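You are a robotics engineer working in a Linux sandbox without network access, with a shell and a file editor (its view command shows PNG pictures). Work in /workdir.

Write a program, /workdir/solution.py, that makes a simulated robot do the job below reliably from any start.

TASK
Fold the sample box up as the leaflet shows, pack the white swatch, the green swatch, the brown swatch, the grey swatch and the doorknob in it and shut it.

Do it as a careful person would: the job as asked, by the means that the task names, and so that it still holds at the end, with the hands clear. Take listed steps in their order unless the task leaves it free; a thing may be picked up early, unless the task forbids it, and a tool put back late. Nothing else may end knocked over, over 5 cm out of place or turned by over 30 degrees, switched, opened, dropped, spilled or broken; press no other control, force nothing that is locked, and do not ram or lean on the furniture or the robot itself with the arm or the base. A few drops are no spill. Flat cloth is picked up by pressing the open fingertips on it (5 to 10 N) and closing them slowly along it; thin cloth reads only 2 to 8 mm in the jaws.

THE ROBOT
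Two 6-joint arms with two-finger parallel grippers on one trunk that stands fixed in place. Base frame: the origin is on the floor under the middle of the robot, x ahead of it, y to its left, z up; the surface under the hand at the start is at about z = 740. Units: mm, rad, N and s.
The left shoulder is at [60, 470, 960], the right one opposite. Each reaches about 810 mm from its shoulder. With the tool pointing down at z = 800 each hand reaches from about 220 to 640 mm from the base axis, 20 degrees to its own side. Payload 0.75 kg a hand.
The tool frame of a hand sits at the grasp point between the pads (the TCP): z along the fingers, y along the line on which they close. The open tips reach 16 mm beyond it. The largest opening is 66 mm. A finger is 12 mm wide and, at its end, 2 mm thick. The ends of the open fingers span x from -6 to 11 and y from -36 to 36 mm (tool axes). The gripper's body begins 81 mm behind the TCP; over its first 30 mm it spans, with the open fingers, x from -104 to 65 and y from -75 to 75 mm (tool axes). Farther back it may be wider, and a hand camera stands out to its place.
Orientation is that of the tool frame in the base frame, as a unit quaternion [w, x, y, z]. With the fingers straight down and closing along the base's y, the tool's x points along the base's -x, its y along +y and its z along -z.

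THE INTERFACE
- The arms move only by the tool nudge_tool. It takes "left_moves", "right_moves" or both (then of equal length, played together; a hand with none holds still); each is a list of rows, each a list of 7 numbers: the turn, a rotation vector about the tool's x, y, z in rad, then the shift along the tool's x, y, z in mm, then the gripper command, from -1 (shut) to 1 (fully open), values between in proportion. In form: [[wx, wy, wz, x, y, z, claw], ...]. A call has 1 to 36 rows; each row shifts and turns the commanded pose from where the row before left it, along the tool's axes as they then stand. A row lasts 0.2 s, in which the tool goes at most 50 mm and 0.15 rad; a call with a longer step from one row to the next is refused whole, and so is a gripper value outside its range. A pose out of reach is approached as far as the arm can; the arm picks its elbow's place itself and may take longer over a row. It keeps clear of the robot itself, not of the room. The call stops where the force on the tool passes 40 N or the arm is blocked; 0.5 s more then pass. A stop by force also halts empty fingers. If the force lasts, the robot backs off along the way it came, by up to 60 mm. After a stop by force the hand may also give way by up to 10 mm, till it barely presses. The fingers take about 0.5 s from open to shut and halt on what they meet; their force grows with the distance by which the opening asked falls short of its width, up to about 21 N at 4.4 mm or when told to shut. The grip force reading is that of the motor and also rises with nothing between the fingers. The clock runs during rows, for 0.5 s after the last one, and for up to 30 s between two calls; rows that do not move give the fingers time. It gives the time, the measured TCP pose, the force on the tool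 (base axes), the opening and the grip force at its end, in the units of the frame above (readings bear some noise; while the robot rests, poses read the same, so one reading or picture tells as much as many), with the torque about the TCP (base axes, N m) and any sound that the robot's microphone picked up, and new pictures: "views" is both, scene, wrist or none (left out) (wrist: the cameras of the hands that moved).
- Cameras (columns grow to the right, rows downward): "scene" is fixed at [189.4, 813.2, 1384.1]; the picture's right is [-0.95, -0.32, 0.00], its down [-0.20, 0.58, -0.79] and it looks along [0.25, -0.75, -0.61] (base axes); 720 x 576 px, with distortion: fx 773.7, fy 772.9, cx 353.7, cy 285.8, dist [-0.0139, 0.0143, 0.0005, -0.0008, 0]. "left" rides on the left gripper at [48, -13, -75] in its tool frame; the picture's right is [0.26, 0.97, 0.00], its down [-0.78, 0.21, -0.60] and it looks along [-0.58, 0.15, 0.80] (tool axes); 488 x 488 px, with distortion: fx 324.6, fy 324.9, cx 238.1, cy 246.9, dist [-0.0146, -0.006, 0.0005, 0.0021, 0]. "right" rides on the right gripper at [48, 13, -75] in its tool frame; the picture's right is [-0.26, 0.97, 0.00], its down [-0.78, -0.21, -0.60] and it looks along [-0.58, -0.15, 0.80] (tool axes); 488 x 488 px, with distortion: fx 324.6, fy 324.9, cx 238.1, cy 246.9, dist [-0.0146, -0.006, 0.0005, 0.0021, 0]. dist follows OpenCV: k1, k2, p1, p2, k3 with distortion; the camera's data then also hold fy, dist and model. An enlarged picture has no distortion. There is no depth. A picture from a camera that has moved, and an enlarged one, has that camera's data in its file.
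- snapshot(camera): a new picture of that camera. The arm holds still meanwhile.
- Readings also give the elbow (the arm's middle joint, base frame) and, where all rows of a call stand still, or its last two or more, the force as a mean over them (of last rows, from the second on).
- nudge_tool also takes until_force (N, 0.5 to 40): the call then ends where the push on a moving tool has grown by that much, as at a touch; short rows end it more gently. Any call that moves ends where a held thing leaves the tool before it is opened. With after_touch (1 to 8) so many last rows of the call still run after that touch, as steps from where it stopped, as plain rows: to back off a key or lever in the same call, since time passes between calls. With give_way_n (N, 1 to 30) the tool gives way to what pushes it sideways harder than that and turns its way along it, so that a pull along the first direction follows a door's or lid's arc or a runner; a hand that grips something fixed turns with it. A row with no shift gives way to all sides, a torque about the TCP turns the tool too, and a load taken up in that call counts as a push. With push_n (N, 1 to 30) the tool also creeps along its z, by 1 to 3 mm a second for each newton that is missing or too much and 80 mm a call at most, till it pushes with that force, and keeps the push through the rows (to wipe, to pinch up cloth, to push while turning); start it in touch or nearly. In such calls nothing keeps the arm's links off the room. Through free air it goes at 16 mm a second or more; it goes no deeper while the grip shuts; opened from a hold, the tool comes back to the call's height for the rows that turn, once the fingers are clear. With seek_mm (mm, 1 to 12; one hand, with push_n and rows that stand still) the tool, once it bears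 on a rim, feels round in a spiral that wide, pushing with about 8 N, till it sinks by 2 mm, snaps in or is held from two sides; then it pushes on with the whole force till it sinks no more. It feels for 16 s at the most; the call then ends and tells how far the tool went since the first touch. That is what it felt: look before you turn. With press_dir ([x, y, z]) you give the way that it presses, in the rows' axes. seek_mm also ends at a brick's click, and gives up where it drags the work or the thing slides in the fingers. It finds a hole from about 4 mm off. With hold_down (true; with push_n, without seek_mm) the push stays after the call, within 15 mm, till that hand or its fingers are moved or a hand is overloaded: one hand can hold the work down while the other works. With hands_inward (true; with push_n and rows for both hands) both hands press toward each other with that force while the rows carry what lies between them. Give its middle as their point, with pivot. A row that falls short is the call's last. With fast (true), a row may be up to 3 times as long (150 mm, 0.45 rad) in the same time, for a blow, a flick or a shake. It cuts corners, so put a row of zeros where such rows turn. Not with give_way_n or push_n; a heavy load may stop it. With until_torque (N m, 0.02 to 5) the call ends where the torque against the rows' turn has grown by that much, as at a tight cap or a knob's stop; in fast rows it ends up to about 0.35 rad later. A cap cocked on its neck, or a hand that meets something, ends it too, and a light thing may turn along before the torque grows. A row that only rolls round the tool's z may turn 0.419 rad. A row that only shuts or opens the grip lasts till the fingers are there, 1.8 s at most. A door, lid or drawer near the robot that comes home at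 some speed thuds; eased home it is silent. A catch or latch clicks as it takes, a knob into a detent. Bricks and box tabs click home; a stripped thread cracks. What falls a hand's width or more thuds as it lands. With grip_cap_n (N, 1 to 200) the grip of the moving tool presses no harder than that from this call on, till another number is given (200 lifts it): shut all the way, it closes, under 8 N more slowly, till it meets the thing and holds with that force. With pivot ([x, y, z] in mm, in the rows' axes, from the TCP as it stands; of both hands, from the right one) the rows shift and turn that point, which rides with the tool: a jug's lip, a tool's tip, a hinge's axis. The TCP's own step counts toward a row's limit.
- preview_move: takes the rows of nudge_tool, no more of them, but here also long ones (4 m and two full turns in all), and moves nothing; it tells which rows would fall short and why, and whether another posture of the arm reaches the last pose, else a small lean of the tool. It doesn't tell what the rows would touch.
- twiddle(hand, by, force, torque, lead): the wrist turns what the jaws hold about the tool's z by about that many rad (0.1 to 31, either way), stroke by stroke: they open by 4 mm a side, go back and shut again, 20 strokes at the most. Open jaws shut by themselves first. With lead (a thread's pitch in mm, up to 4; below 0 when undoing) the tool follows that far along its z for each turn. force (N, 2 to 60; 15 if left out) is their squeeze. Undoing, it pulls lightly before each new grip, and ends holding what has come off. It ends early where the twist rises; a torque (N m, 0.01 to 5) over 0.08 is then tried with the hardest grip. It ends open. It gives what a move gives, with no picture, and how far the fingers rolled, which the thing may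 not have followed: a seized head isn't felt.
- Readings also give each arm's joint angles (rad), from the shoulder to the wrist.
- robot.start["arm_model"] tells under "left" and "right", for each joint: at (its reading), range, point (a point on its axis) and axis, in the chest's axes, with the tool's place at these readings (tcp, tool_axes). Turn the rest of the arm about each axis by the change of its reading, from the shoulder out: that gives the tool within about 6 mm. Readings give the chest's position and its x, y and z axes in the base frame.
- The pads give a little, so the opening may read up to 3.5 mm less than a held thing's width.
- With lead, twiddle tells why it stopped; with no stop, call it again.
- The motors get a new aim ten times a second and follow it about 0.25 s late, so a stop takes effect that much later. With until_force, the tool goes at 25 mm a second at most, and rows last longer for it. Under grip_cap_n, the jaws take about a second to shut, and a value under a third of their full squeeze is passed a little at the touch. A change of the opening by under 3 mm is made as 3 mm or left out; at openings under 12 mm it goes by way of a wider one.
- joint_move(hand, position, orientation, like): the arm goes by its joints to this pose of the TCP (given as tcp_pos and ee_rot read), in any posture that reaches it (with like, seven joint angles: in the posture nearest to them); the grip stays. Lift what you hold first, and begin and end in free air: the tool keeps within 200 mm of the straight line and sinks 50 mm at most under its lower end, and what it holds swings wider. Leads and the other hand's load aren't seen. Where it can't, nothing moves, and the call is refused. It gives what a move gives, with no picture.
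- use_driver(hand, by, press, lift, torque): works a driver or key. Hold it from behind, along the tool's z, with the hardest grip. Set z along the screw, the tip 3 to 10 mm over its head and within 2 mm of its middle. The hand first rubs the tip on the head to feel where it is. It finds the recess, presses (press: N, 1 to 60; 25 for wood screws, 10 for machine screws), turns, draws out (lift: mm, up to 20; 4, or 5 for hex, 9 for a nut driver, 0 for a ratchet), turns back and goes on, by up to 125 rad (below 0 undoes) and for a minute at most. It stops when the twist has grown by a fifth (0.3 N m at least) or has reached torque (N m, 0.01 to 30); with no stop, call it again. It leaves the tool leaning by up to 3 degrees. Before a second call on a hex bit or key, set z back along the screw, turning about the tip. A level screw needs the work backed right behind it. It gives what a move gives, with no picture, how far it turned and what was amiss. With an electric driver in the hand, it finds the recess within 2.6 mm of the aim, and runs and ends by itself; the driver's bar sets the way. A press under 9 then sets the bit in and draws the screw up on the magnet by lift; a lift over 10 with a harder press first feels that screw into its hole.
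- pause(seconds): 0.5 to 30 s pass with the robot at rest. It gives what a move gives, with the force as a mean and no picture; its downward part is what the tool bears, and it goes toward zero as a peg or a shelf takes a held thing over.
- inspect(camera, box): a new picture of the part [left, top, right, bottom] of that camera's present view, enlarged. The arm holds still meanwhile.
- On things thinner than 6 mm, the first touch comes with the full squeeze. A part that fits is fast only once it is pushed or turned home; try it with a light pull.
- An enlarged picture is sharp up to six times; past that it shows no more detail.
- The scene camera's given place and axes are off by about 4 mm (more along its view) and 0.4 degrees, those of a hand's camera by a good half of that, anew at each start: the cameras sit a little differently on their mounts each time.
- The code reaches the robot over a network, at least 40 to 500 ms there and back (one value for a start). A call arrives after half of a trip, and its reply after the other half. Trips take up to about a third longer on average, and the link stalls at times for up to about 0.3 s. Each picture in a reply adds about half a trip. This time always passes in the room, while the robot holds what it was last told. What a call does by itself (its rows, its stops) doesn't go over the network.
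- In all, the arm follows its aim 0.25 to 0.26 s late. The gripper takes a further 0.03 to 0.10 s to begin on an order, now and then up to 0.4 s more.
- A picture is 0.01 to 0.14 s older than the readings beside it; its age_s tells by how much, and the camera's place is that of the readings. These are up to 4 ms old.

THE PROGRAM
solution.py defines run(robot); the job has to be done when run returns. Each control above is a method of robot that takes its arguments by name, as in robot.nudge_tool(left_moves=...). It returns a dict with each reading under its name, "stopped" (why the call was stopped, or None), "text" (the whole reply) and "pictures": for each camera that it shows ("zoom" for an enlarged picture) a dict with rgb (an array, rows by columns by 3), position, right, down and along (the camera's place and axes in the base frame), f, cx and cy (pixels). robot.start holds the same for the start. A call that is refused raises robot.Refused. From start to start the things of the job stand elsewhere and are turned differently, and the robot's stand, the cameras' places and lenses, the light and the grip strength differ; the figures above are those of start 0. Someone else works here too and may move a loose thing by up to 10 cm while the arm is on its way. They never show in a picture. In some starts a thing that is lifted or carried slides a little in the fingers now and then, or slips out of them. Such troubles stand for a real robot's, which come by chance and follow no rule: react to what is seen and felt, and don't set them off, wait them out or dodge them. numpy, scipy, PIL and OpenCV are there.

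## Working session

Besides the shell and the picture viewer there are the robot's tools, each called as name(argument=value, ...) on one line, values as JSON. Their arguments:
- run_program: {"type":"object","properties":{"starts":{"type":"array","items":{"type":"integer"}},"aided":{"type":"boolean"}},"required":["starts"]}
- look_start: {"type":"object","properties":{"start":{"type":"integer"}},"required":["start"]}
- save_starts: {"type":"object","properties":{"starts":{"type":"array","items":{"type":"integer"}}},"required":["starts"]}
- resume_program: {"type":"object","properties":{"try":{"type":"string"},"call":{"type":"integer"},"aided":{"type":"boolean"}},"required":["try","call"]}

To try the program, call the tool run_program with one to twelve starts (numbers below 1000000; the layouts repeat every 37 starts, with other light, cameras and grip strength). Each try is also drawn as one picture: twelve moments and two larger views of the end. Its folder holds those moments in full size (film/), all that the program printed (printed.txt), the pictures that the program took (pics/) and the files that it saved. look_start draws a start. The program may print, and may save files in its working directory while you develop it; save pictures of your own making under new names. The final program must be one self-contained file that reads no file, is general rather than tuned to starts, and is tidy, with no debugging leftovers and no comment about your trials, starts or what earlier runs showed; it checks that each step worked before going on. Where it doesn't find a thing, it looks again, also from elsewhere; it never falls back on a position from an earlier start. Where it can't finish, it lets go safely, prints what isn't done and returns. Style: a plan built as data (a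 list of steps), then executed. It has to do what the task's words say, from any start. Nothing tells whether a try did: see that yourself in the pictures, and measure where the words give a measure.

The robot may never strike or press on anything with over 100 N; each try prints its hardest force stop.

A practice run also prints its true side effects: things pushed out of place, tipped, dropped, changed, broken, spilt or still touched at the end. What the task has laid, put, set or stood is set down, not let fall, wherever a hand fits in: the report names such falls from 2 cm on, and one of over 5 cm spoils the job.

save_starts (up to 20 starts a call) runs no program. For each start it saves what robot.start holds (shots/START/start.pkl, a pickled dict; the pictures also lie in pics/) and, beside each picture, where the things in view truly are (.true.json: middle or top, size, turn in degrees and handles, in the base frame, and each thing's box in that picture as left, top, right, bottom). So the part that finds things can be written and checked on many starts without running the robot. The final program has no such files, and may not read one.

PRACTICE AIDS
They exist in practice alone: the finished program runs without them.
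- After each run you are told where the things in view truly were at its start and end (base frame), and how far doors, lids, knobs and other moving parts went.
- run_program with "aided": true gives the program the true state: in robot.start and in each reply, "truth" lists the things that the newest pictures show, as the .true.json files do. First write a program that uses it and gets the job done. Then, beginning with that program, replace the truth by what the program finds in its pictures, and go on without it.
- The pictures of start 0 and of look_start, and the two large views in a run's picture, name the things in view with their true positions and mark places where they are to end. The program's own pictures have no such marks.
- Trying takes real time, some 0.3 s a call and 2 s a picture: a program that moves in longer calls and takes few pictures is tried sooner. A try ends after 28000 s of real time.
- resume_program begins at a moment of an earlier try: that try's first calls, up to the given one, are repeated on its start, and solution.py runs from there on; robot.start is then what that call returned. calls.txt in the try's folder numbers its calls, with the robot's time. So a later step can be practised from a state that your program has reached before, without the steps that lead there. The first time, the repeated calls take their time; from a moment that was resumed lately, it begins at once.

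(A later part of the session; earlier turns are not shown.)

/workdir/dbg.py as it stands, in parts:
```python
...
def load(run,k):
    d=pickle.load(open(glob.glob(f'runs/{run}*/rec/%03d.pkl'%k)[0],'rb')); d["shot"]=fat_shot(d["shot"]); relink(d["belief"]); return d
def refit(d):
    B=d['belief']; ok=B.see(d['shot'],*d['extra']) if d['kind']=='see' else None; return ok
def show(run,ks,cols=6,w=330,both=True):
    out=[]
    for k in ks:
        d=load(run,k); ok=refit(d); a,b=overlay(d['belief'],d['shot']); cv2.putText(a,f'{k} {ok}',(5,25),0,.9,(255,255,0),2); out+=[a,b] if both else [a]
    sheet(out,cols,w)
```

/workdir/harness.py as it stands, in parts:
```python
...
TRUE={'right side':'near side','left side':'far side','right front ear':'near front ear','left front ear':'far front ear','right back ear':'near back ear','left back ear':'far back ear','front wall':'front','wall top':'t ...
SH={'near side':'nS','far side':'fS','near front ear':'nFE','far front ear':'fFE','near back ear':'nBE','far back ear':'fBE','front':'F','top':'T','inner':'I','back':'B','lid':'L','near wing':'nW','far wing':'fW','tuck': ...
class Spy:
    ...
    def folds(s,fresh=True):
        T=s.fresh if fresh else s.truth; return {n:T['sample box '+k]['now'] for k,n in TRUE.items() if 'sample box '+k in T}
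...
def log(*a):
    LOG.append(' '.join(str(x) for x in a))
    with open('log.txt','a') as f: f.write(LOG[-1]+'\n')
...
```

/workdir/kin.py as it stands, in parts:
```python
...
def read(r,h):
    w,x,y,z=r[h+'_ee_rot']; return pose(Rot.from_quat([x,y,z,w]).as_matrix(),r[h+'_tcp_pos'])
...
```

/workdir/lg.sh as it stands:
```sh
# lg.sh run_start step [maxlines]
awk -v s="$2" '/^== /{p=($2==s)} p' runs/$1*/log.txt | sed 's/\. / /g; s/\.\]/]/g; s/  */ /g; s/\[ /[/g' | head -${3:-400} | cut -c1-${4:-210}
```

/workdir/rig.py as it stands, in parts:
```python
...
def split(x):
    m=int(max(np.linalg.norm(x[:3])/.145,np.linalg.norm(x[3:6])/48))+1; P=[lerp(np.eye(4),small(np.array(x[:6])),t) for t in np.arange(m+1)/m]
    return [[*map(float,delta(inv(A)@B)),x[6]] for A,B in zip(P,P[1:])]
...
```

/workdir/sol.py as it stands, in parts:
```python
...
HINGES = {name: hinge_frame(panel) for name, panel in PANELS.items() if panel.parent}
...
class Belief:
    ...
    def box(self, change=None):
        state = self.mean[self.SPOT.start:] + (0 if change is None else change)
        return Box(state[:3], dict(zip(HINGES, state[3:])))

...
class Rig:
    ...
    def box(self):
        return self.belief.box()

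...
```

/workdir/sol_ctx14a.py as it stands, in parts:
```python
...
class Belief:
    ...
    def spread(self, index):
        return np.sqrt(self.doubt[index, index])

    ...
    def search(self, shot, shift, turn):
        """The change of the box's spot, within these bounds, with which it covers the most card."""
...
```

```bash
cd /workdir; awk 'NR>=780 && NR<=865' runs/076_start124/log.txt | grep "see#\|==\|!!!\|confirm\|things" | cut -c1-170; cat src/d_sight.py
```

```text
    see#120 r ok n31 w0 [-0.9 -4.8 -0.5] nBE 95/91~9 T 90/81~10 I 90/98~11
    see#121 r ok n23 w0 [ 1.7 -4.4 -0.5] nBE 95/91~9 T 90/81~11 I 90/98~11
== 20 pack the white swatch t1543 c716 box(402,-7,1,t0) nS=89 fS=89 nFE=90 fFE=90 nBE=91 fBE=90 F=90 T=81 I=98 nW=96 fW=93 LF=69
    confirm#122 l white s0.23 d[ 2.7 -7.9] y-1
    confirm#123 l white s0.24 d[ 2.5 -7.6] y-1
    confirm#124 l white(box) s0.25 d[ 1.1 -5.6] y-0
    see#125 l ok n48 w1 [ 1.8 -4.1 -0.5] T 89/81~10 I 90/98~11
== 21 pack the green swatch t1571 c731 box(402,-6,1,t0) nS=89 fS=89 nFE=90 fFE=90 nBE=91 fBE=90 F=90 T=81 I=98 B=35 nW=96 fW=93 LF=69
    confirm#126 l green s0.22 d[ 5.8 -6.6] y-1
    confirm#127 l green s0.23 d[ 5.4 -6.7] y-1
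    confirm#128 l green(box) s0.21 d[ 1.1 -4.3] y-1
    see#129 l ok n84 w0 [ 1.1 -3.2 -0.7] nBE 95/91~9 T 83/81~9 I 90/98~11
== 22 pack the brown swatch t1598 c746 box(402,-6,1,t0) nS=89 fS=89 nFE=90 fFE=90 nBE=91 fBE=90 F=90 T=81 I=98 B=35 nW=96 fW=93 LF=69
    confirm#130 l NOT brown swatch [683. 452.]brown(697,458,749 y86.0 t0)
!!! Trying to pack the brown swatch: the brown swatch is not where it was. confirm:2068<carry:2113<pack:2212<carry_out:2303 c748
    see#131 s NO n87 w29 [ 1.1 -3.2 -0.7] nBE 95/91~11 T 83/81~11 I 90/98~12
    see#132 l ok n116 w1 GUESS [ 0.5 -3.6 -0.5] I 90/98~12
    see#133 r ok n83 w8 [ 0.6 -3.9 -0.5] I 90/98~12 B 10/35~4 fW 89/93~6
    things#134 l brown s0.15 d[ 5.3 -8. ] y-1
    things#135 l 
    confirm#136 l brown s0.18 d[ 6.5 -9.3] y0
    confirm#137 l brown s0.23 d[ 7.  -9.9] y-1
    confirm#138 l brown(box) s0.14 d[-0.1 -3.7] y-0
    see#139 l NO n16 w12 [ 0.6 -3.9 -0.5] nBE 94/91~10 I 90/98~12 B 10/35~4
    see#140 l ok n78 w3 [ 0.4 -3.3 -0.5] T 77/81~10 I 90/98~12
== 23 pack the grey swatch t1663 c776 box(402,-6,1,t0) nS=89 fS=89 nFE=90 fFE=90 nBE=91 fBE=90 F=90 T=81 I=98 B=35 nW=96 fW=93 LF=69

# ---------------------------------------------------------------------------- seeing the box

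class Shot:
    """A picture without its distortion, with the joint readings of the arm that took it."""

    def __init__(self, name, picture, q=None):
        self.name, self.q, self.given = name, q, camera_frame(picture)
        self.focal = np.array([picture['f'], picture.get('fy', picture['f'])])
        self.centre = np.array([picture['cx'], picture['cy']])
        lens = np.vstack([np.c_[np.diag(self.focal), self.centre], [0, 0, 1]])
        rgb = np.asarray(picture['rgb'])
        maps = cv2.initUndistortRectifyMap(lens, np.array(picture.get('dist', [0.0] * 5), float), None,
                                           lens, rgb.shape[1::-1], cv2.CV_32FC1)
        self.rgb = cv2.remap(rgb.astype('f4'), *maps, cv2.INTER_LINEAR, borderMode=cv2.BORDER_REPLICATE)
        soft = cv2.GaussianBlur(self.rgb, (0, 0), 0.8)
        self.redness = (soft[..., 0] - soft[..., 1]) / (soft.sum(-1) + 20)

    def pixels(self, seen):
        """Where points, given in the camera's frame, lie in the picture."""
        return seen[..., :2] / np.maximum(seen[..., 2:], 1) * self.focal + self.centre

    def slopes(self, blur=1.0):
        """The gradients, to the right and downward, of the colours' logarithms with their hue stressed."""
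        soft = np.log(cv2.GaussianBlur(self.rgb, (0, 0), blur) + 8)
        soft = 3 * soft - 2 * soft.mean(2, keepdims=True)
        return cv2.Sobel(soft, cv2.CV_32F, 1, 0) / 8, cv2.Sobel(soft, cv2.CV_32F, 0, 1) / 8


def sample(image, pixels, outside=np.nan):
    if not pixels.size:
        return np.zeros(pixels.shape[:-1] + image.shape[2:])
    rows = pixels.reshape(len(pixels), -1, 2).astype('f4')
    values = cv2.remap(image, rows, None, cv2.INTER_LINEAR, borderValue=[outside] * 3)
    return values.reshape(pixels.shape[:-1] + image.shape[2:])


def contrast(shot, slopes, points, directions):
    """How each colour changes across edges, given in the camera's frame."""
    pixels = shot.pixels(points)
    along = shot.pixels(points + directions) - pixels
    along /= norm(along)[..., None] + 1e-9
    return sample(slopes[0], pixels, 0) * along[..., 1:] - sample(slopes[1], pixels, 0) * along[..., :1]


def climb(score, centre, spans, rounds=3, count=7):
    """The best place of a score on ever finer grids, and the score there."""
    grid = np.array(list(itertools.product(np.linspace(-1, 1, count), repeat=len(spans)))) * spans
    for _ in range(rounds):
        scores = score(centre + grid)
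        centre, grid = centre + grid[scores.argmax()], grid * 2.4 / (count - 1)
    return centre, scores.max()


def clip_near(polygon, depth=15):
    """The part of a polygon that lies in front of the camera."""
    kept = []
    for a, b in zip(polygon, np.roll(polygon, -1, 0)):
        if a[2] >= depth:
            kept.append(a)
        if (a[2] - depth) * (b[2] - depth) < 0:
            kept.append(a + (b - a) * (depth - a[2]) / (b[2] - a[2]))
    return np.array(kept)


def outline_of(box, shot, camera):
    """The box's mask in a picture, and points on its outline with their outward normals there."""
    mask, parts = np.zeros(shot.redness.shape, 'u1'), []
    for index, (name, panel) in enumerate(PANELS.items()):
        frame = inverse(camera) @ box.panel(name)
        for height in (0, CARD):
            face = place(frame, np.c_[panel.outline, np.full(len(panel.outline), height)])
            face = face if face[:, 2].min() > 15 else clip_near(face)
            if len(face):
                cv2.fillPoly(mask, [np.round(shot.pixels(face) * 8).astype('i4')], 1, shift=3)
        edges = EDGES[name]
        parts.append(np.c_[edges[:, :2] @ frame[:3, :2].T + frame[:3, 3], edges[:, 2:4] @ frame[:3, :2].T,
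                           np.tile([*frame[:3, 2] * CARD, index], (len(edges), 1)), edges[:, 4]])
    rows = np.vstack(parts)
    rows = rows[rows[:, 2] > 30]
    along = shot.pixels(rows[:, :3] + rows[:, 3:6]) - shot.pixels(rows[:, :3])
    normal = along[:, ::-1] * [-1, 1] / (norm(along)[:, None] + 1e-9)
    rows, normal = np.vstack([rows, rows]), np.vstack([normal, -normal])
    inner, outer = rows[:, :3], rows[:, :3] + rows[:, 6:9]
    farther = ((shot.pixels(outer) - shot.pixels(inner)) * normal).sum(1) > 0
    points = np.where(farther[:, None], outer, inner)
    beyond = shot.pixels(points)[:, None] + normal[:, None] * np.array([2, 4, 6.5])[:, None]
    bare = (sample(mask.astype('f4'), beyond) < 0.3).all(1)
    bare &= np.tile(norm(along) * inner[:len(along), 2] > 0.15 * shot.focal[0], 2)
    return mask > 0, points[bare], normal[bare], rows[bare, 9].astype(int), rows[bare, 10]


def find_edges(cardness, pixels, normal, reach):
    """How far along each normal the card gives way to the table; NaN where it does not."""
    steps = np.arange(-np.ceil(reach.max()) - 6, np.ceil(reach.max()) + 6.01, 0.5)
    values = sample(cardness, pixels[:, None] + normal[:, None] * steps[:, None])

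    def at(offset):
        return values[:, 12 + offset:values.shape[1] - 12 + offset]

    steps = steps[12:-12]
    drop = np.nan_to_num(at(-2) - at(2))
    fits = (at(-5) + at(-8) + at(-11) > 1.1) & (at(5) + at(8) + at(11) < -1.1)
    score = drop * (fits & (np.abs(steps) <= reach[:, None]))
    best = np.argmax(score * (1 - 0.4 * np.abs(steps) / reach[:, None]), 1)
    near = np.clip(best[:, None] + np.arange(-3, 4), 0, len(steps) - 1)
    weight = np.take_along_axis(drop, near, 1)
    weight = np.maximum(weight - 0.5 * weight.max(1, keepdims=True), 0) + 1e-9
    found = score[np.arange(len(best)), best] > 0.35
    return np.where(found, (steps[near] * weight).sum(1) / weight.sum(1), np.nan)


def edge_slopes(box, shot, camera, points, normal, owners):
    """How each outline point moves along its normal with the camera, the box's spot and each fold."""
    lens = normal * shot.focal / points[:, 2:]
    slope = np.c_[lens, -(lens * points[:, :2]).sum(1) / points[:, 2]]
    pull, where = slope @ camera[:3, :3].T, place(camera, points)
    creases = np.array([box.crease(name) for name in HINGES])
    swing = np.cross(where[:, None] - creases[:, :3, 3], pull[:, None])
    return np.c_[np.cross(slope, points), -slope, pull[:, :2],
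                 np.cross(where - box.frame[:3, 3], pull)[:, 2],
                 (swing * creases[:, :3, 0]).sum(2) * LINEAGE[owners] * DEG]


Fit = namedtuple('Fit', 'guess change doubt cover matched wrong mask')


class Belief:
    """A Gaussian estimate of the arms' and the scene camera's errors, the box's spot and its folds.

    Each picture refines all of them together, from the outline of the card against the table.
    """
    SLOT = {'left': slice(0, 21), 'right': slice(21, 42), 'scene': slice(42, 48)}
    SPOT = slice(48, 51)
    FOLD = {name: 51 + k for k, name in enumerate(HINGES)}
    SPREAD = np.r_[Arm.SPREAD, Arm.SPREAD, [0.4 * DEG] * 3, 4, 4, 7, 60, 60, 20 * DEG, [0.2] * len(HINGES)]
    SHAKE = np.r_[[0.07 * DEG] * 3, [0.35] * 3, np.zeros(3 + len(HINGES))]

    def __init__(self, reply):
        self.mean = np.zeros(len(self.SPREAD))
        self.mean[self.SPOT] = 420, 50, 0
        self.doubt = np.diag(self.SPREAD ** 2)
        self.arms = {hand: Arm(hand, reply, self.mean[self.SLOT[hand]]) for hand in HANDS}
        self.grey, self.gauged = {}, False

    def box(self, change=None):
        state = self.mean[self.SPOT.start:] + (0 if change is None else change)
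        return Box(state[:3], dict(zip(HINGES, state[3:])))

    def camera(self, shot, change=0):
        error = self.mean[self.SLOT[shot.name]] + change
        if shot.name == 'scene':
            return shot.given @ from_twist(error)
        return self.arms[shot.name].camera(shot.q, error)

    def cardness(self, shot):
        """1 for card, -1 for table and 0 for what is grey."""
        return (shot.redness - self.grey[shot.name]) / 0.037

    def balance(self, shot):
        """Finds a camera's colour cast from a picture that shows both the card and the table."""
        seen = place(inverse(self.camera(shot)), grid((260, -450), (600, 450), 8) + [0, 0, TABLE])
        hues, greys = sample(shot.redness, shot.pixels(seen[seen[:, 2] > 30])), np.arange(-0.15, 0.15, 0.001)
        table, card = (np.nansum(np.exp(-((hues - greys[:, None] - side) / 0.012) ** 2), 1) for side in (-0.04, 0.04))
        self.grey[shot.name] = greys[np.argmax(table * card)]

    def expect(self, name, angle, spread):
        index = self.FOLD[name]
        self.mean[index], self.doubt[index], self.doubt[:, index] = angle, 0, 0
        self.doubt[index, index] = spread ** 2

    def spread(self, index):
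        return np.sqrt(self.doubt[index, index])

    def forget(self):
        self.doubt = np.diag(self.SPREAD ** 2)

    def loosen(self, shift, turn, fold=1.2):
        """The box may have slid and turned this much, and its raised flaps have moved."""
        bent = np.abs(self.mean[self.SPOT.stop:]) > 3
        self.doubt += np.diag(np.r_[np.zeros(self.SPOT.start), shift, shift, turn * DEG, bent * fold] ** 2)

    def search(self, shot, shift, turn):
        """The change of the box's spot, within these bounds, with which it covers the most card."""
        box, to_camera = self.box(), inverse(self.camera(shot))
        points = place(inverse(box.frame), box.points())[::2]
        votes = cv2.GaussianBlur(np.nan_to_num(np.clip(self.cardness(shot), -1, 1)), (0, 0), 2)
        best = np.zeros(3)
        for step, turn_step in ((14, 5 * DEG), (4, 1.5 * DEG)):
            line = np.arange(-np.ceil(shift / step), np.ceil(shift / step) + 1) * step
            shifts = best[:2] + np.array(list(itertools.product(line, line)))
            count, trials = np.ceil(turn * DEG / turn_step), []
            for yaw in best[2] + np.arange(-count, count + 1) * turn_step:
                seen = place(to_camera @ on_table(box.spot + [0, 0, yaw]), points)
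                seen = seen + (shifts @ to_camera[:3, :2].T)[:, None]
                depth = np.maximum(seen[..., 2], 60)
                score = (sample(votes, shot.pixels(seen), 0) / depth ** 2).sum(1)
                trials.append((score.max(), *shifts[score.argmax()], yaw))
            best, shift, turn = np.array(max(trials)[1:]), step, turn_step / DEG
        return best

    def sensitivity(self, shot):
        """How the state moves what a picture depends on: its camera, the box's spot and the folds."""
        slot, camera = self.SLOT[shot.name], self.camera(shot)
        matrix = np.eye(len(self.mean))[self.SPOT.start - 6:]
        matrix[:6] = 0
        matrix[:6, slot] = np.transpose([twist(camera, self.camera(shot, 1e-5 * nudge)) / 1e-5
                                         for nudge in np.eye(slot.stop - slot.start)])
        return matrix

    def fit(self, shot, prior, guess, spot):
        """Gauss-Newton fit of the box's outline to a picture, for a guessed change of the folds."""
        cardness, inverse_prior, doubt = self.cardness(shot), np.linalg.inv(prior), prior
        change, offset = np.r_[np.zeros(6), spot, 0 * guess], np.r_[np.zeros(3), guess]
        for widest in (40, 30, 22, 15, 10, 7, 5, 4, 3):
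            camera, box = self.camera(shot) @ from_twist(change), self.box(change[6:] + offset)
            mask, points, normal, owners, tolerance = outline_of(box, shot, camera)
            if len(points) < 8:
                return Fit(guess, change, prior, -np.inf, 0, 0, mask)
            slopes = edge_slopes(box, shot, camera, points, normal, owners)
            noise = np.hypot(0.7, tolerance * shot.focal[0] / points[:, 2])
            reach = np.clip(3 * np.sqrt(((slopes @ prior) * slopes).sum(1)), 3, widest) + noise
            miss = find_edges(cardness, shot.pixels(points), normal, reach)
            found, miss, step = np.isfinite(miss), np.nan_to_num(miss), np.zeros(len(change))
            for _ in range(4):
                scale = np.maximum(reach / 4, noise)
                weight = found / (1 + ((miss - slopes @ step) / scale) ** 2) / (1.5 * scale) ** 2
                doubt = np.linalg.inv(slopes.T @ (slopes * weight[:, None]) + inverse_prior)
                step = doubt @ (slopes.T @ (weight * miss) - inverse_prior @ change)
            change = change + step
        matched = found & (np.abs(miss - slopes @ step) < 2 * noise)
        across = shot.pixels(points)[:, None] + normal[:, None] * (noise[:, None, None] + 3) * [[-1], [1]]
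        sides = sample(cardness, across)
        wrong = ~matched & ((sides < -0.5).all(1) | (sides > 0.5).all(1))
        cover = np.nansum(np.clip(cardness[mask], -1, 1)) - 60 * change @ inverse_prior @ change
        return Fit(guess, change, doubt, cover - 400 * guess.any(), matched.sum(), wrong.sum(), mask)

    def see(self, shot, guesses=(), search=None):
        """Takes in a picture if the box's outline fits it. True if it does, None if too little shows.

        `guesses` are other sets of fold angles that may hold; `search` is a (shift, turn) within
        which the box is looked for first.
        """
        matrix = self.sensitivity(shot)
        prior = matrix @ self.doubt @ matrix.T + np.diag(self.SHAKE ** 2)
        spots, folds = [np.zeros(3)] + ([self.search(shot, *search)] if search else []), self.box().folds
        changes = [np.array([guess.get(name, now) - now for name, now in folds.items()]) for guess in ({}, *guesses)]
        fit = max((self.fit(shot, prior, change, spot) for spot in spots for change in changes),
                  key=lambda fit: fit.cover)
        if fit.matched < max(45 if search else 18, 4 * fit.wrong):
            return False if fit.wrong > 8 else None
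        self.mean[self.SPOT.stop:] += fit.guess
        gain = self.doubt @ matrix.T @ np.linalg.inv(prior)
        self.mean += gain @ fit.change
        self.doubt -= gain @ (prior - fit.doubt) @ gain.T
        self.doubt = (self.doubt + self.doubt.T) / 2
        self.learn_colours(shot, fit.mask)
        return True

    def see_fingertips(self, hand, shots):
        """Finds how a hand's camera sits on its mount, from its open fingers in some pictures."""
        to_camera, parts = inverse(self.arms[hand].mount), np.linspace(0.1, 0.9, 8)[:, None, None]
        corners = np.array([place(to_camera, (FINGERTIP + [0, OPEN / 2, 0]) * [1, side, 1]) for side in (-1, 1)])
        starts, edges = corners[:, :-1].reshape(-1, 3), np.diff(corners, axis=1).reshape(-1, 3)
        points, directions = (starts + edges * parts).reshape(-1, 3), np.tile(edges / 15, (len(parts), 1))
        slopes = [shot.slopes() for shot in shots]

        def score(shifts):
            return sum(np.sqrt(norm(contrast(shot, slope, points - shifts[:, None], directions))).mean(1)
                       for shot, slope in zip(shots, slopes))

        shift = climb(score, np.zeros(3), [6.5, 6.5, 11], count=15)[0]
        matrix, end = np.zeros((3, len(self.mean))), self.SLOT[hand].stop
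        matrix[:, end - 6:end] = np.c_[np.cross(np.eye(3), points.mean(0)).T, np.eye(3)]
        gain = self.doubt @ matrix.T @ np.linalg.inv(matrix @ self.doubt @ matrix.T + np.diag([0.1, 0.1, 0.5]))
        self.mean += gain @ (shift - matrix @ self.mean)
        self.doubt -= gain @ matrix @ self.doubt

    def learn_colours(self, shot, mask):
        cardness = self.cardness(shot)
        around = cv2.dilate(mask.astype('u1'), np.ones((41, 41))) > mask
        card, table = shot.redness[mask & (cardness > 0.3)], shot.redness[around & (cardness < -0.3)]
        if min(len(card), len(table)) > 3000:
            middle = (np.median(card) + np.median(table)) / 2
            self.grey[shot.name] += 0.5 * (middle - self.grey[shot.name])
```

```bash
cd /workdir; cat > c9.py <<'E'
import glob,re,sys
for d in sorted(sum([glob.glob('runs/'+a+'*') for a in sys.argv[1:]],[])):
    try: L=open(d+'/log.txt').read().split('\n')
    except: continue
    step='';last=''
    for l in L:
        if l.startswith('== '): step=l[3:28]; last=''
        elif re.match(r'\s+\w+:\d+',l) and not re.match(r'\s+(steer|leave)',l): last=l.split()[0].split('<')[0]
        elif l.startswith('!!!'): last='TROUBLE'
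        if 'GUESS' in l and ' ok ' in l and not last.startswith('stroke'): print(d[5:],step,'|',last,'|',re.sub(r'\[.*\]','',l.strip())[:90])
E
python3 c9.py 072 073 074 075 076
```

```text
074_start113 9 turn in the far front e | travel:1086 | see#51 l ok n33 w5 GUESS  fS 50/39~3
074_start116 13 prise up the inner wal | travel:1086 | see#62 r ok n31 w5 GUESS  T 14/9~1
074_start118 15 raise the front wall a | travel:1086 | see#77 l ok n94 w0 GUESS  nS 77/72~1 fFE 77/73~3 F 49/43~2 T 40/51~4
074_start121 13 prise up the inner wal | travel:1086 | see#75 s ok n170 w0 GUESS 
074_start121 13 prise up the inner wal | travel:1086 | see#82 s ok n193 w0 GUESS 
074_start121 13 prise up the inner wal | travel:1086 | see#89 s ok n193 w0 GUESS 
074_start121 13 prise up the inner wal | travel:1086 | see#97 s ok n193 w0 GUESS 
074_start123 13 prise up the inner wal | travel:1086 | see#97 s ok n75 w0 GUESS  nBE 96/91~8
076_start124 11 turn in the far back e | let_go:1235 | see#59 r ok n96 w0 GUESS 
076_start124 22 pack the brown swatch  | TROUBLE | see#132 l ok n116 w1 GUESS  I 90/98~12
```

```bash
cd /workdir; cat dbg.py
```

```text
from sol import *
import json,pickle,glob
np.set_printoptions(precision=1,suppress=True,linewidth=200)
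def overlay(B,shot,change=None,gain=1):
    change=np.zeros(9+len(HINGES)) if change is None else change
    cam,box=B.camera(shot)@from_twist(change),B.box(change[6:])
    mask,pts,nrm,own,tol=outline_of(box,shot,cam)
    im=np.clip(shot.rgb*gain,0,255).astype('u1').copy()
    c=np.nan_to_num(np.clip(B.cardness(shot),-1.5,1.5)); im2=np.dstack([128+c*80,128-c*80,128+0*c]).astype('u1').copy()
    for p in shot.pixels(pts):
        if np.isfinite(p).all() and abs(p).max()<5000:
            for I in (im,im2): cv2.circle(I,tuple(np.round(p).astype(int)),1,(255,255,255) if I is im2 else (255,0,255),-1)
    return im,im2
def sheet(ims,cols,w,name='/tmp/a.png'):
    ims=[cv2.resize(i,(w,int(w*i.shape[0]/i.shape[1])),interpolation=cv2.INTER_AREA) for i in ims]; H=max(i.shape[0] for i in ims)
    ims=[np.pad(i,((0,H-i.shape[0]),(0,0),(0,0))) for i in ims]
    while len(ims)%cols: ims.append(ims[0]*0)
    cv2.imwrite(name,np.vstack([np.hstack(ims[k:k+cols]) for k in range(0,len(ims),cols)])[...,::-1])
def start(s):
    st=pickle.load(open(f'shots/{s}/start.pkl','rb')); tr={}
    for f in glob.glob(f'shots/{s}/pics/*.true.json'):
        j=json.load(open(f)); j=j if isinstance(j,list) else j.get('things',j)
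        for t in j: tr[t['name']]=t
    return st,tr
from harness import fat_shot
from harness import relink
def load(run,k):
    d=pickle.load(open(glob.glob(f'runs/{run}*/rec/%03d.pkl'%k)[0],'rb')); d["shot"]=fat_shot(d["shot"]); relink(d["belief"]); return d
def refit(d):
    B=d['belief']; ok=B.see(d['shot'],*d['extra']) if d['kind']=='see' else None; return ok
def show(run,ks,cols=6,w=330,both=True):
    out=[]
    for k in ks:
        d=load(run,k); ok=refit(d); a,b=overlay(d['belief'],d['shot']); cv2.putText(a,f'{k} {ok}',(5,25),0,.9,(255,255,0),2); out+=[a,b] if both else [a]
    sheet(out,cols,w)
```

```bash
cd /workdir; cat > c10.py <<'E'
from dbg import *
import harness as H
show('076_start124',[131,132,133],6,300)
for k in (131,132,133):
    d=load('076_start124',k); H.FITS.clear(); b=d['belief']; print(k,'prior B',b.box().folds['back'],b.spread(b.FOLD['back']),d['extra']); refit(d)
    for f in H.FITS: print('  guess',f.guess.any(),'cover %.0f n%d w%d'%(f.cover,f.matched,f.wrong),f.change[6:9],f.change[9+3])
    print('  post',b.box().folds['back'])
E
python3 c10.py
```

```text
131 prior B 35.69728391972109 6.442871819658106 ([{'back': np.float64(0.15386945538275063), 'lid': np.float64(0.04688259034943888)}], (130, 30))
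  guess False cover 1057 n85 w27 [ 0.1 -2.4  0. ] -5.090662310554029
  guess True cover -264 n76 w34 [ 0.7 -2.5  0. ] 23.30793597228046
  guess False cover 1088 n86 w27 [ 0.2 -2.5  0. ] -5.09495568807404
  guess True cover -246 n77 w35 [ 0.8 -2.5  0. ] 23.21480238334711
  post 35.69728391972109
132 prior B 35.69728391972109 6.442871819658106 ([{'back': np.float64(0.15386945538275063), 'lid': np.float64(0.04688259034943888)}], (130, 30))
  guess False cover 2147 n117 w2 [-0.6 -0.3  0. ] -0.002550395633215282
  guess True cover 2893 n117 w1 [-0.6 -0.3  0. ] -0.002550395633216313
  guess False cover 2103 n105 w3 [-0.4 -0.5  0. ] -0.0017910493948742694
  guess True cover 2852 n105 w1 [-0.4 -0.5  0. ] -0.0017910493948736239
  post 0.15131905974953772
133 prior B 0.15145356009339123 6.442716251628492 ([{'back': np.float64(0.15386945538275063), 'lid': np.float64(0.04688259034943888)}], (30, 8))
  guess False cover 51040 n81 w12 [-0.2 -0.3 -0. ] 4.308734161913229
  guess True cover 51577 n83 w7 [ 0.1 -0.3  0. ] 10.899761015604636
  guess False cover 51033 n81 w12 [-0.2 -0.3 -0. ] 4.323307631431843
  guess True cover 51578 n83 w7 [ 0.1 -0.3  0. ] 10.891706119018794
  post 11.045575574401543
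```

View /tmp/a.png

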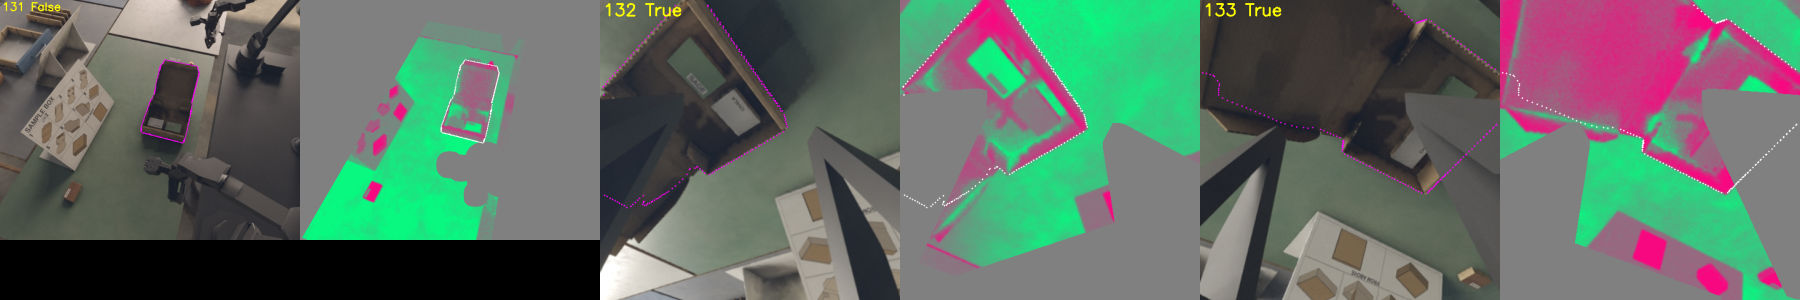

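```bash
cd /workdir; grep -h '!!!' runs/076*/log.txt | cut -c1-200; bash lg.sh 076_start124 11 22 190; echo; bash lg.sh 076_start129 17 100 170 | grep -B12 -A3 "met something"
```

```text
!!! Trying to raise the first side wall: the near side does not stay up. crease_flap:1519<first_side:1531<carry_out:2303 c183
!!! Trying to raise the first side wall: neither side wall can be reached. first_side:1529<carry_out:2303 c193
!!! Trying to raise the first side wall: neither side wall can be reached. first_side:1529<carry_out:2303 c200
!!! Trying to raise the first side wall: neither side wall can be reached. first_side:1529<carry_out:2303 c207
!!! Trying to raise the first side wall: neither side wall can be reached. first_side:1529<carry_out:2303 c214
!!! Not done: raise the first side wall; raise the near side wall; raise the far side wall; turn in the far front ear; turn in the near front ear; turn in the far back ear; turn in the near back ear; 
!!! Trying to see that the doorknob is out of the way: the doorknob is not where it was. confirm:2068<carry:2115<set_aside:2180<make_way:2186<carry_out:2303 c63
!!! The box is folded, packed and shut.  c780
!!! Trying to turn in the far back ear: the right arm cannot follow its path. schedule:393<move:983<turn_ear:1593<carry_out:2303 c241
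!!! Trying to fold in the near wing: the near wing does not stay up. crease_flap:1519<carry_out:2303 c622
!!! Trying to pack the brown swatch: the brown swatch is not where it was. confirm:2068<carry:2113<pack:2212<carry_out:2303 c748
!!! Trying to pack the grey swatch: the box is not where it was. check:1206<pack:2213<carry_out:2303 c798
!!! Trying to pack the grey swatch: the box is not to be seen as it should be. find_box:1195<carry_out:2296 c815
!!! Trying to pack the grey swatch: the box is not to be seen as it should be. find_box:1195<carry_out:2296 c833
!!! Trying to pack the grey swatch: the box is not to be seen as it should be. find_box:1195<carry_out:2296 c851
!!! Trying to pack the grey swatch: the box is not to be seen as it should be. find_box:1195<carry_out:2296 c869
!!! Trying to see that the white swatch is out of the way: the white swatch is not where it was. confirm:2068<carry:2115<set_aside:2180<make_way:2186<carry_out:2303 c48
!!! Trying to see that the white swatch is out of the way: something slipped out of the left hand. move:1006<carry:2126<set_aside:2180<make_way:2186<carry_out:2303 c78
!!! Trying to pack the brown swatch: the brown swatch is not where it was. confirm:2068<carry:2115<pack:2212<carry_out:2303 c708
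!!! Trying to pack the doorknob: something slipped out of the right hand. move:1006<carry:2126<pack:2212<carry_out:2303 c760
!!! The box is folded, packed and shut.  c820
!!! The box is folded, packed and shut.  c722
!!! The box is folded, packed and shut.  c746
!!! The box is folded, packed and shut.  c742
!!! Trying to fold in the near wing: the right hand met something hard. move:1004<stroke:1480<crease_flap:1518<carry_out:2303 c516
!!! The box is folded, packed and shut.  c708
!!! Trying to see that the green swatch is out of the way: the green swatch is not where it was. confirm:2068<carry:2115<set_aside:2180<make_way:2186<carry_out:2303 c36
!!! The box is folded, packed and shut.  c772
!!! The box is folded, packed and shut.  c802
!!! Trying to pack the white swatch: something slipped out of the left hand. move:1006<carry:2126<pack:2212<carry_out:2303 c640
!!! The box is folded, packed and shut.  c765
!!! The box is folded, packed and shut.  c737
== 11 turn in the far back ear t468 c223 box(397,131,16,t0) nS=78 fS=76 nFE=77 fFE=77
 choice slide:1321<bring_box:1340 l (0, 'near side', 0, 0, 1) c1
 steer:1108<make_room:1127 r c224 tip[-242 -456 222] e[-1 0 -2] w0.0 f[6 4 1] box(397,131,16,t0) nS=78 fS=76 nFE=77 fFE=77 
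 steer:1108<travel:1114 l c225 tip[-111 1 86] e[-0 1 1] w42.6 f[-3 7 2] 
 see#53 l ok n114 w0 [2.3 -3.3 -0.6] nFE 74/77~2 fFE 75/77~3
 pinch:1277<slide:1325 l c227 tip[-112 -3 26] e[-0 -3 1] w42.6 f[2 -1 3] box(397,131,16,t0) nS=78 nFE=77 fFE=77 
 pinch:1278<slide:1325 l c228 tip[-111 -1 24] e[1 -1 -1] w2.0 f[1 -1 6] box(396,131,16,t0) nS=77 fS=76 nFE=77 fFE=77 
 slide:1327<bring_box:1340 l c229 tip[-140 -105 25] e[4 1 -1] w2.0 f[-4 13 3] box(401,-5,2,t0) nS=77 fS=76 nFE=77 fFE=77 
 slide:1329<bring_box:1340 l c230 tip[-110 1 84] e[1 1 -1] w32.6 f[-1 -0 -5] box(401,-6,2,t0) nS=77 fS=76 nFE=77 fFE=77 
 see#54 l ok n89 w0 [2.1 -7.3 -1.1] nFE 74/77~2
 choice turn_ear:1586<carry_out:2303 r (1, 0) c7
 choice hold_down:1295<turn_ear:1587 l (0, 10, -40, 0) c1
 steer:1108<travel:1114 l c232 tip[1 170 72] e[1 0 -2] w0.0 f[8 -7 -4] 
 see#55 l ok n26 w0 [1.2 -2.3 -0.9] nFE 74/77~3
 land:1017<hold_down:1297 l c234 tip[-1 169 19] e[-1 -1 1] w0.0 f[2 -2 4] 
 land:1018<hold_down:1297 l c235 tip[-1 171 5] e[-1 1 2] w0.0 f[-3 2 9] 
 press:1014<land:1019 l c236 tip[-1 171 5] e[0 0 0] w0.0 f[0 -2 12] 
 press:1014<land:1021 l c237 tip[-1 171 5] e[0 0 -0] w0.0 f[4 -5 14] 
 steer:1108<travel:1114 r c238 tip[105 -131 76] e[-2 -1 -0] w43.3 f[-15 -10 -0] box(401,-6,2,t0) fS=76 nFE=77 fFE=77 
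 see#56 r ok n57 w0 [1.5 -0.2 -1.1] nFE 74/77~3
 pinch:1277<turn_ear:1590 r c240 tip[108 -131 31] e[1 -1 -1] w43.3 f[3 2 3] 
 pinch:1278<turn_ear:1590 r c241 tip[107 -131 31] e[0 -1 -2] w2.0 f[-6 -6 2] box(401,-6,2,t0) fS=88 nFE=77 fFE=77 

 see#88 r ok n37 w0 [-4 -3.6 -0.2] 
 set_astride:1440<stroke:1453 r c507 tip[-98 -249 58] e[0 1 0] w65.7 f[8 7 -3] 
 land:1017<set_astride:1441 r c508 tip[-98 -248 18] e[-0 2 0] w65.7 f[2 2 4] 
 land:1018<set_astride:1441 r c509 tip[-98 -250 6] e[-0 0 2] w65.5 f[-1 -0 9] 
 press:1014<land:1019 r c510 tip[-98 -250 6] e[-0 0 -0] w65.5 f[-0 -2 14] 
 press:1014<land:1021 r c511 tip[-98 -250 5] e[0 0 -0] w65.3 f[2 1 19] 
 stroke:1468<crease_flap:1518 r c512 tip[-93 -250 5] e[-2 -0 -0] w50.4 f[-6 -5 19] box(460,56,2,t0) nS=89 nFE=90 nBE=91 T=90 I=89 nW=70 
 stroke:1472<crease_flap:1518 r c513 tip[-73 -249 7] e[-4 0 -1] w9.4 f[-15 -9 26] box(460,56,2,t0) nS=89 nFE=90 nBE=91 T=90 nW=163 fW=92 
 wait 5 c514 w33.0 9.7 
 ! stop: stopped in row 2 (right hand): the force on the tool passed its limit at 42 N (the readings are from after the
 ! stop: stopped in row 1 (right hand): the held thing left the tool; the commanded pose is now the measured one
 stroke:1480<crease_flap:1518 r c516 tip[-76 -248 12] e[-1 -1 -4] w15.8 f[-10 -6 2] box(457,58,2,t0) nS=89 nFE=90 nBE=91 T=90 nW=151 fW=92 
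!!! Trying to fold in the near wing: the right hand met something hard move:1004<stroke:1480<crease_flap:1518<carry_out:2303 c516
 let_go:1232<carry_out:2308 l c517 tip[-125 -6 85] e[2 2 -0] w53.5 f[2 -5 1] 
 let_go:1233<carry_out:2308 l c518 tip[-125 -6 151] e[2 2 7] w53.5 f[-1 1 -6] 
 let_go:1235<carry_out:2308 l c519 tip[-125 -5 212] e[2 2 7] w53.5 f[-1 1 -5] box(457,58,2,t0) nS=89 nFE=90 nBE=91 fBE=90 nW=151 fW=92 
```

```bash
cd /workdir; cat > c11.py <<'E'
from dbg import *
import harness as H,re
for d in sorted(sum([glob.glob('runs/'+a+'*') for a in ('072','073','074','075','076')],[])):
    for l in open(d+'/log.txt'):
        if 'GUESS' in l and ' ok ' in l:
            k=int(re.search(r'#(\d+)',l).group(1)); r=load(d[5:],k); H.FITS.clear(); b=r['belief']; before=b.box().folds; refit(r)
            plain=max((f for f in H.FITS if not f.guess.any()),key=lambda f:f.cover); g=max(H.FITS,key=lambda f:f.cover)
            if not g.guess.any(): continue
            names=[n for n,x in zip(HINGES,g.guess) if abs(x)>8]; T={n:r['truth']['sample box '+k]['now'] for k,n in H.TRUE.items() if 'sample box '+k in r['truth']}
            print(d[5:],k,r['shot'].name[0],'plain c%.0f n%d w%d | guess c%+.0f n%d w%d'%(plain.cover,plain.matched,plain.wrong,g.cover-plain.cover,g.matched,g.wrong),' '.join('%s %.0f>%.0f/%.0f'%(H.SH[n],before[n],b.box().folds[n],T[n]) for n in names[:2]))
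E
python3 c11.py
```

```text
074_start112 102 r plain c96865 n41 w5 | guess c+125 n48 w0 fW 27>5/7
074_start113 51 l plain c61719 n27 w5 | guess c+2817 n33 w5 fS 77>50/39
074_start116 62 r plain c47082 n35 w1 | guess c+214 n31 w5 
074_start118 77 l plain c54307 n116 w13 | guess c+1321 n94 w0 F 86>50/43 T 73>40/51
074_start121 75 s plain c8872 n171 w0 | guess c+67 n171 w0 T 37>9/9
074_start121 82 s plain c8891 n171 w0 | guess c+18 n193 w0 T 37>9/9
074_start121 89 s plain c8806 n192 w0 | guess c+83 n193 w0 T 37>8/9
074_start121 97 s plain c8717 n186 w0 | guess c+71 n193 w0 T 37>9/9
074_start122 90 r plain c95743 n52 w0 | guess c+181 n51 w0 fW 26>46/48
074_start123 97 s plain c3813 n75 w0 | guess c+106 n75 w0 T 37>8/9
076_start124 59 r plain c88748 n85 w20 | guess c+843 n96 w0 fBE 90>2/1
076_start124 132 l plain c2147 n117 w2 | guess c+746 n117 w1 B 36>0/35
076_start128 85 r plain c101606 n44 w0 | guess c+196 n49 w0 fW 25>47/50
```

```bash
cd /workdir; cat runs/077_start12[78]/out.txt runs/077_start133/out.txt | grep "b+0.2\|b-0.4\|wing\|tuck" | sed 's/([^)]*) d/ d/; s/zi.*zo[^ ]* //' | cut -c1-120
```

```text
near wing right (-220, 0, -1)
b-0.4 g10 i6 s14 sl4 r*-2.6 d10: w0-2.6 yi+2.0 | w1-2.6 yi+1.9 box+0 a12
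b+0.2 g10 i6 s14 sl4 r*-2.7 d10: w0-4.7 yi+5.0 | w1-4.7 yi+4.7 box+1 a11
b-0.4 g7 i3 s8 sl1 r*-2.5 d10: w0-1.4 yi+1.2 | w1-1.6 yi+0.9 box+1 a12
b+0.2 g7 i3 s8 sl1 r*-2.7 d10: w0-0.6 yi-0.2 | w1-0.7 yi-0.4 box+0 a12
b-0.4 g10 i3 s8 sl1 r*-2.6 d10: w0-1.4 yi+0.9 | w1-1.5 yi+1.0 box+0 a12
b+0.2 g10 i3 s8 sl1 r*-2.6 d10: w0-1.7 yi+1.5 | w1-1.7 yi+1.5 box+1 a12
tuck right (0, 0, 1)
b-0.4 g10 i6 s14 sl4 r*-2.7 d11: w0-5.8 yi+5.7 | w1-6.0 yi+6.0 box+1 a11
b+0.2 g10 i6 s14 sl4 r*-2.8 d10: w0-3.4 yi+3.4 | w1-3.6 yi+3.8 box+1 a12
b-0.4 g7 i3 s8 sl1 r*-2.6 d10: w0-2.8 yi+3.1 | w1-3.5 yi+3.6 box+0 a12
b+0.2 g7 i3 s8 sl1 r*-2.6 d8: w0-0.7 yi+0.2 | w1-1.0 yi+0.3 box+0 a13
b-0.4 g10 i3 s8 sl1 r*-2.6 d8: w0-4.0 yi+4.7 | w1-4.5 yi+5.3 box+1 a11
b+0.2 g10 i3 s8 sl1 r*-2.6 d8: w0-4.0 yi+5.2 | w1-4.4 yi+5.7 box+2 a11
near wing right (-235, 0, 1)
b-0.4 g10 i6 s14 sl4 r*-2.3 d10: w0-2.7 yi+1.5 | w1-2.7 yi+1.4 box+0 a11
b+0.2 g10 i6 s14 sl4 r*-2.2 d11: w0-1.9 yi+0.7 | w1-1.9 yi+0.4 box+0 a12
b-0.4 g7 i3 s8 sl1 r*-2.5 d10: w0-2.3 yi+5.9 | w1-4.9 yi+6.0 box+2 a11
b+0.2 g7 i3 s8 sl1 r*-2.2 d10: w0-1.9 yi+0.4 | w1-1.9 yi+0.3 box+0 a12
b-0.4 g10 i3 s8 sl1 r*-2.1 d10: w0-4.2 yi+3.6 | w1-4.4 yi+3.6 box+1 a11
b+0.2 g10 i3 s8 sl1 r*-2.4 d11: w0-1.9 yi+0.8 | w1-2.6 yi+1.3 box+1 a12
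tuck right (15, 6, 1)
b-0.4 g10 i6 s14 sl4 r*-2.6 d11: w0-5.9 yi+8.8 | w1-7.3 yi+10.4 box+3 a11
b+0.2 g10 i6 s14 sl4 r*-2.6 d11: w0-1.1 yi+0.9 | w1-1.3 yi+1.3 box+0 a12
b-0.4 g7 i3 s8 sl1 r*-2.4 d9: w0-1.5 yi+3.4 | w1-1.8 yi+3.8 box+2 a12
b+0.2 g7 i3 s8 sl1 r*-2.5 d9: w0-0.5 yi+0.9 | w1-0.4 yi+1.1 box+1 a12
b-0.4 g10 i3 s8 sl1 r*-2.4 d10: w0-2.4 yi+2.8 | w1-2.6 yi+3.4 box+1 a12
b+0.2 g10 i3 s8 sl1 r*-2.6 d9: w0-0.5 yi+0.8 | w1-0.5 yi+1.0 box+1 a12
near wing right (-235, 0, 1)
b-0.4 g10 i6 s14 sl4 r*-2.4 d9: w0-3.4 yi+4.9 | w1-3.4 yi+4.6 box+1 a12
b+0.2 g10 i6 s14 sl4 r*-2.5 d10: w0-1.3 yi+0.7 | w1-1.5 yi+0.2 box+0 a12
b-0.4 g7 i3 s8 sl1 r*-2.3 d9: w0-2.7 yi+2.9 | w1-3.0 yi+3.5 box+1 a12
b+0.2 g7 i3 s8 sl1 r*-2.3 d8: w0-1.1 yi+2.1 | w1-1.4 yi+1.7 box+1 a12
b-0.4 g10 i3 s8 sl1 r*-2.0 d11: w0-1.3 yi+1.3 | w1-1.4 yi+1.2 box+1 a12
b+0.2 g10 i3 s8 sl1 r*-2.1 d8: w0-1.3 yi+1.2 | w1-1.2 yi+0.8 box+0 a12
tuck right (15, 0, -1)
b-0.4 g10 i6 s14 sl4 r*-3.0 d12: w0-5.9 yi+5.5 | w1-6.0 yi+5.2 box+0 a11
b+0.2 g10 i6 s14 sl4 r*-2.6 d11: w0-1.2 yi+0.5 | w1-1.4 yi+0.2 box+0 a12
b-0.4 g7 i3 s8 sl1 r*-2.5 d11: w0-1.0 yi+1.6 | w1-1.2 yi+1.4 box+2 a12
b+0.2 g7 i3 s8 sl1 r*-2.4 d11: w0-1.3 yi+0.3 | w1-1.2 yi+0.2 box+0 a12
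b-0.4 g10 i3 s8 sl1 r*-2.4 d10: w0-1.7 yi+2.1 | w1-2.0 yi+1.8 box+1 a12
b+0.2 g10 i3 s8 sl1 r*-2.2 d9: w0-1.0 yi+0.9 | w1-1.2 yi+0.5 box+1 a12
```

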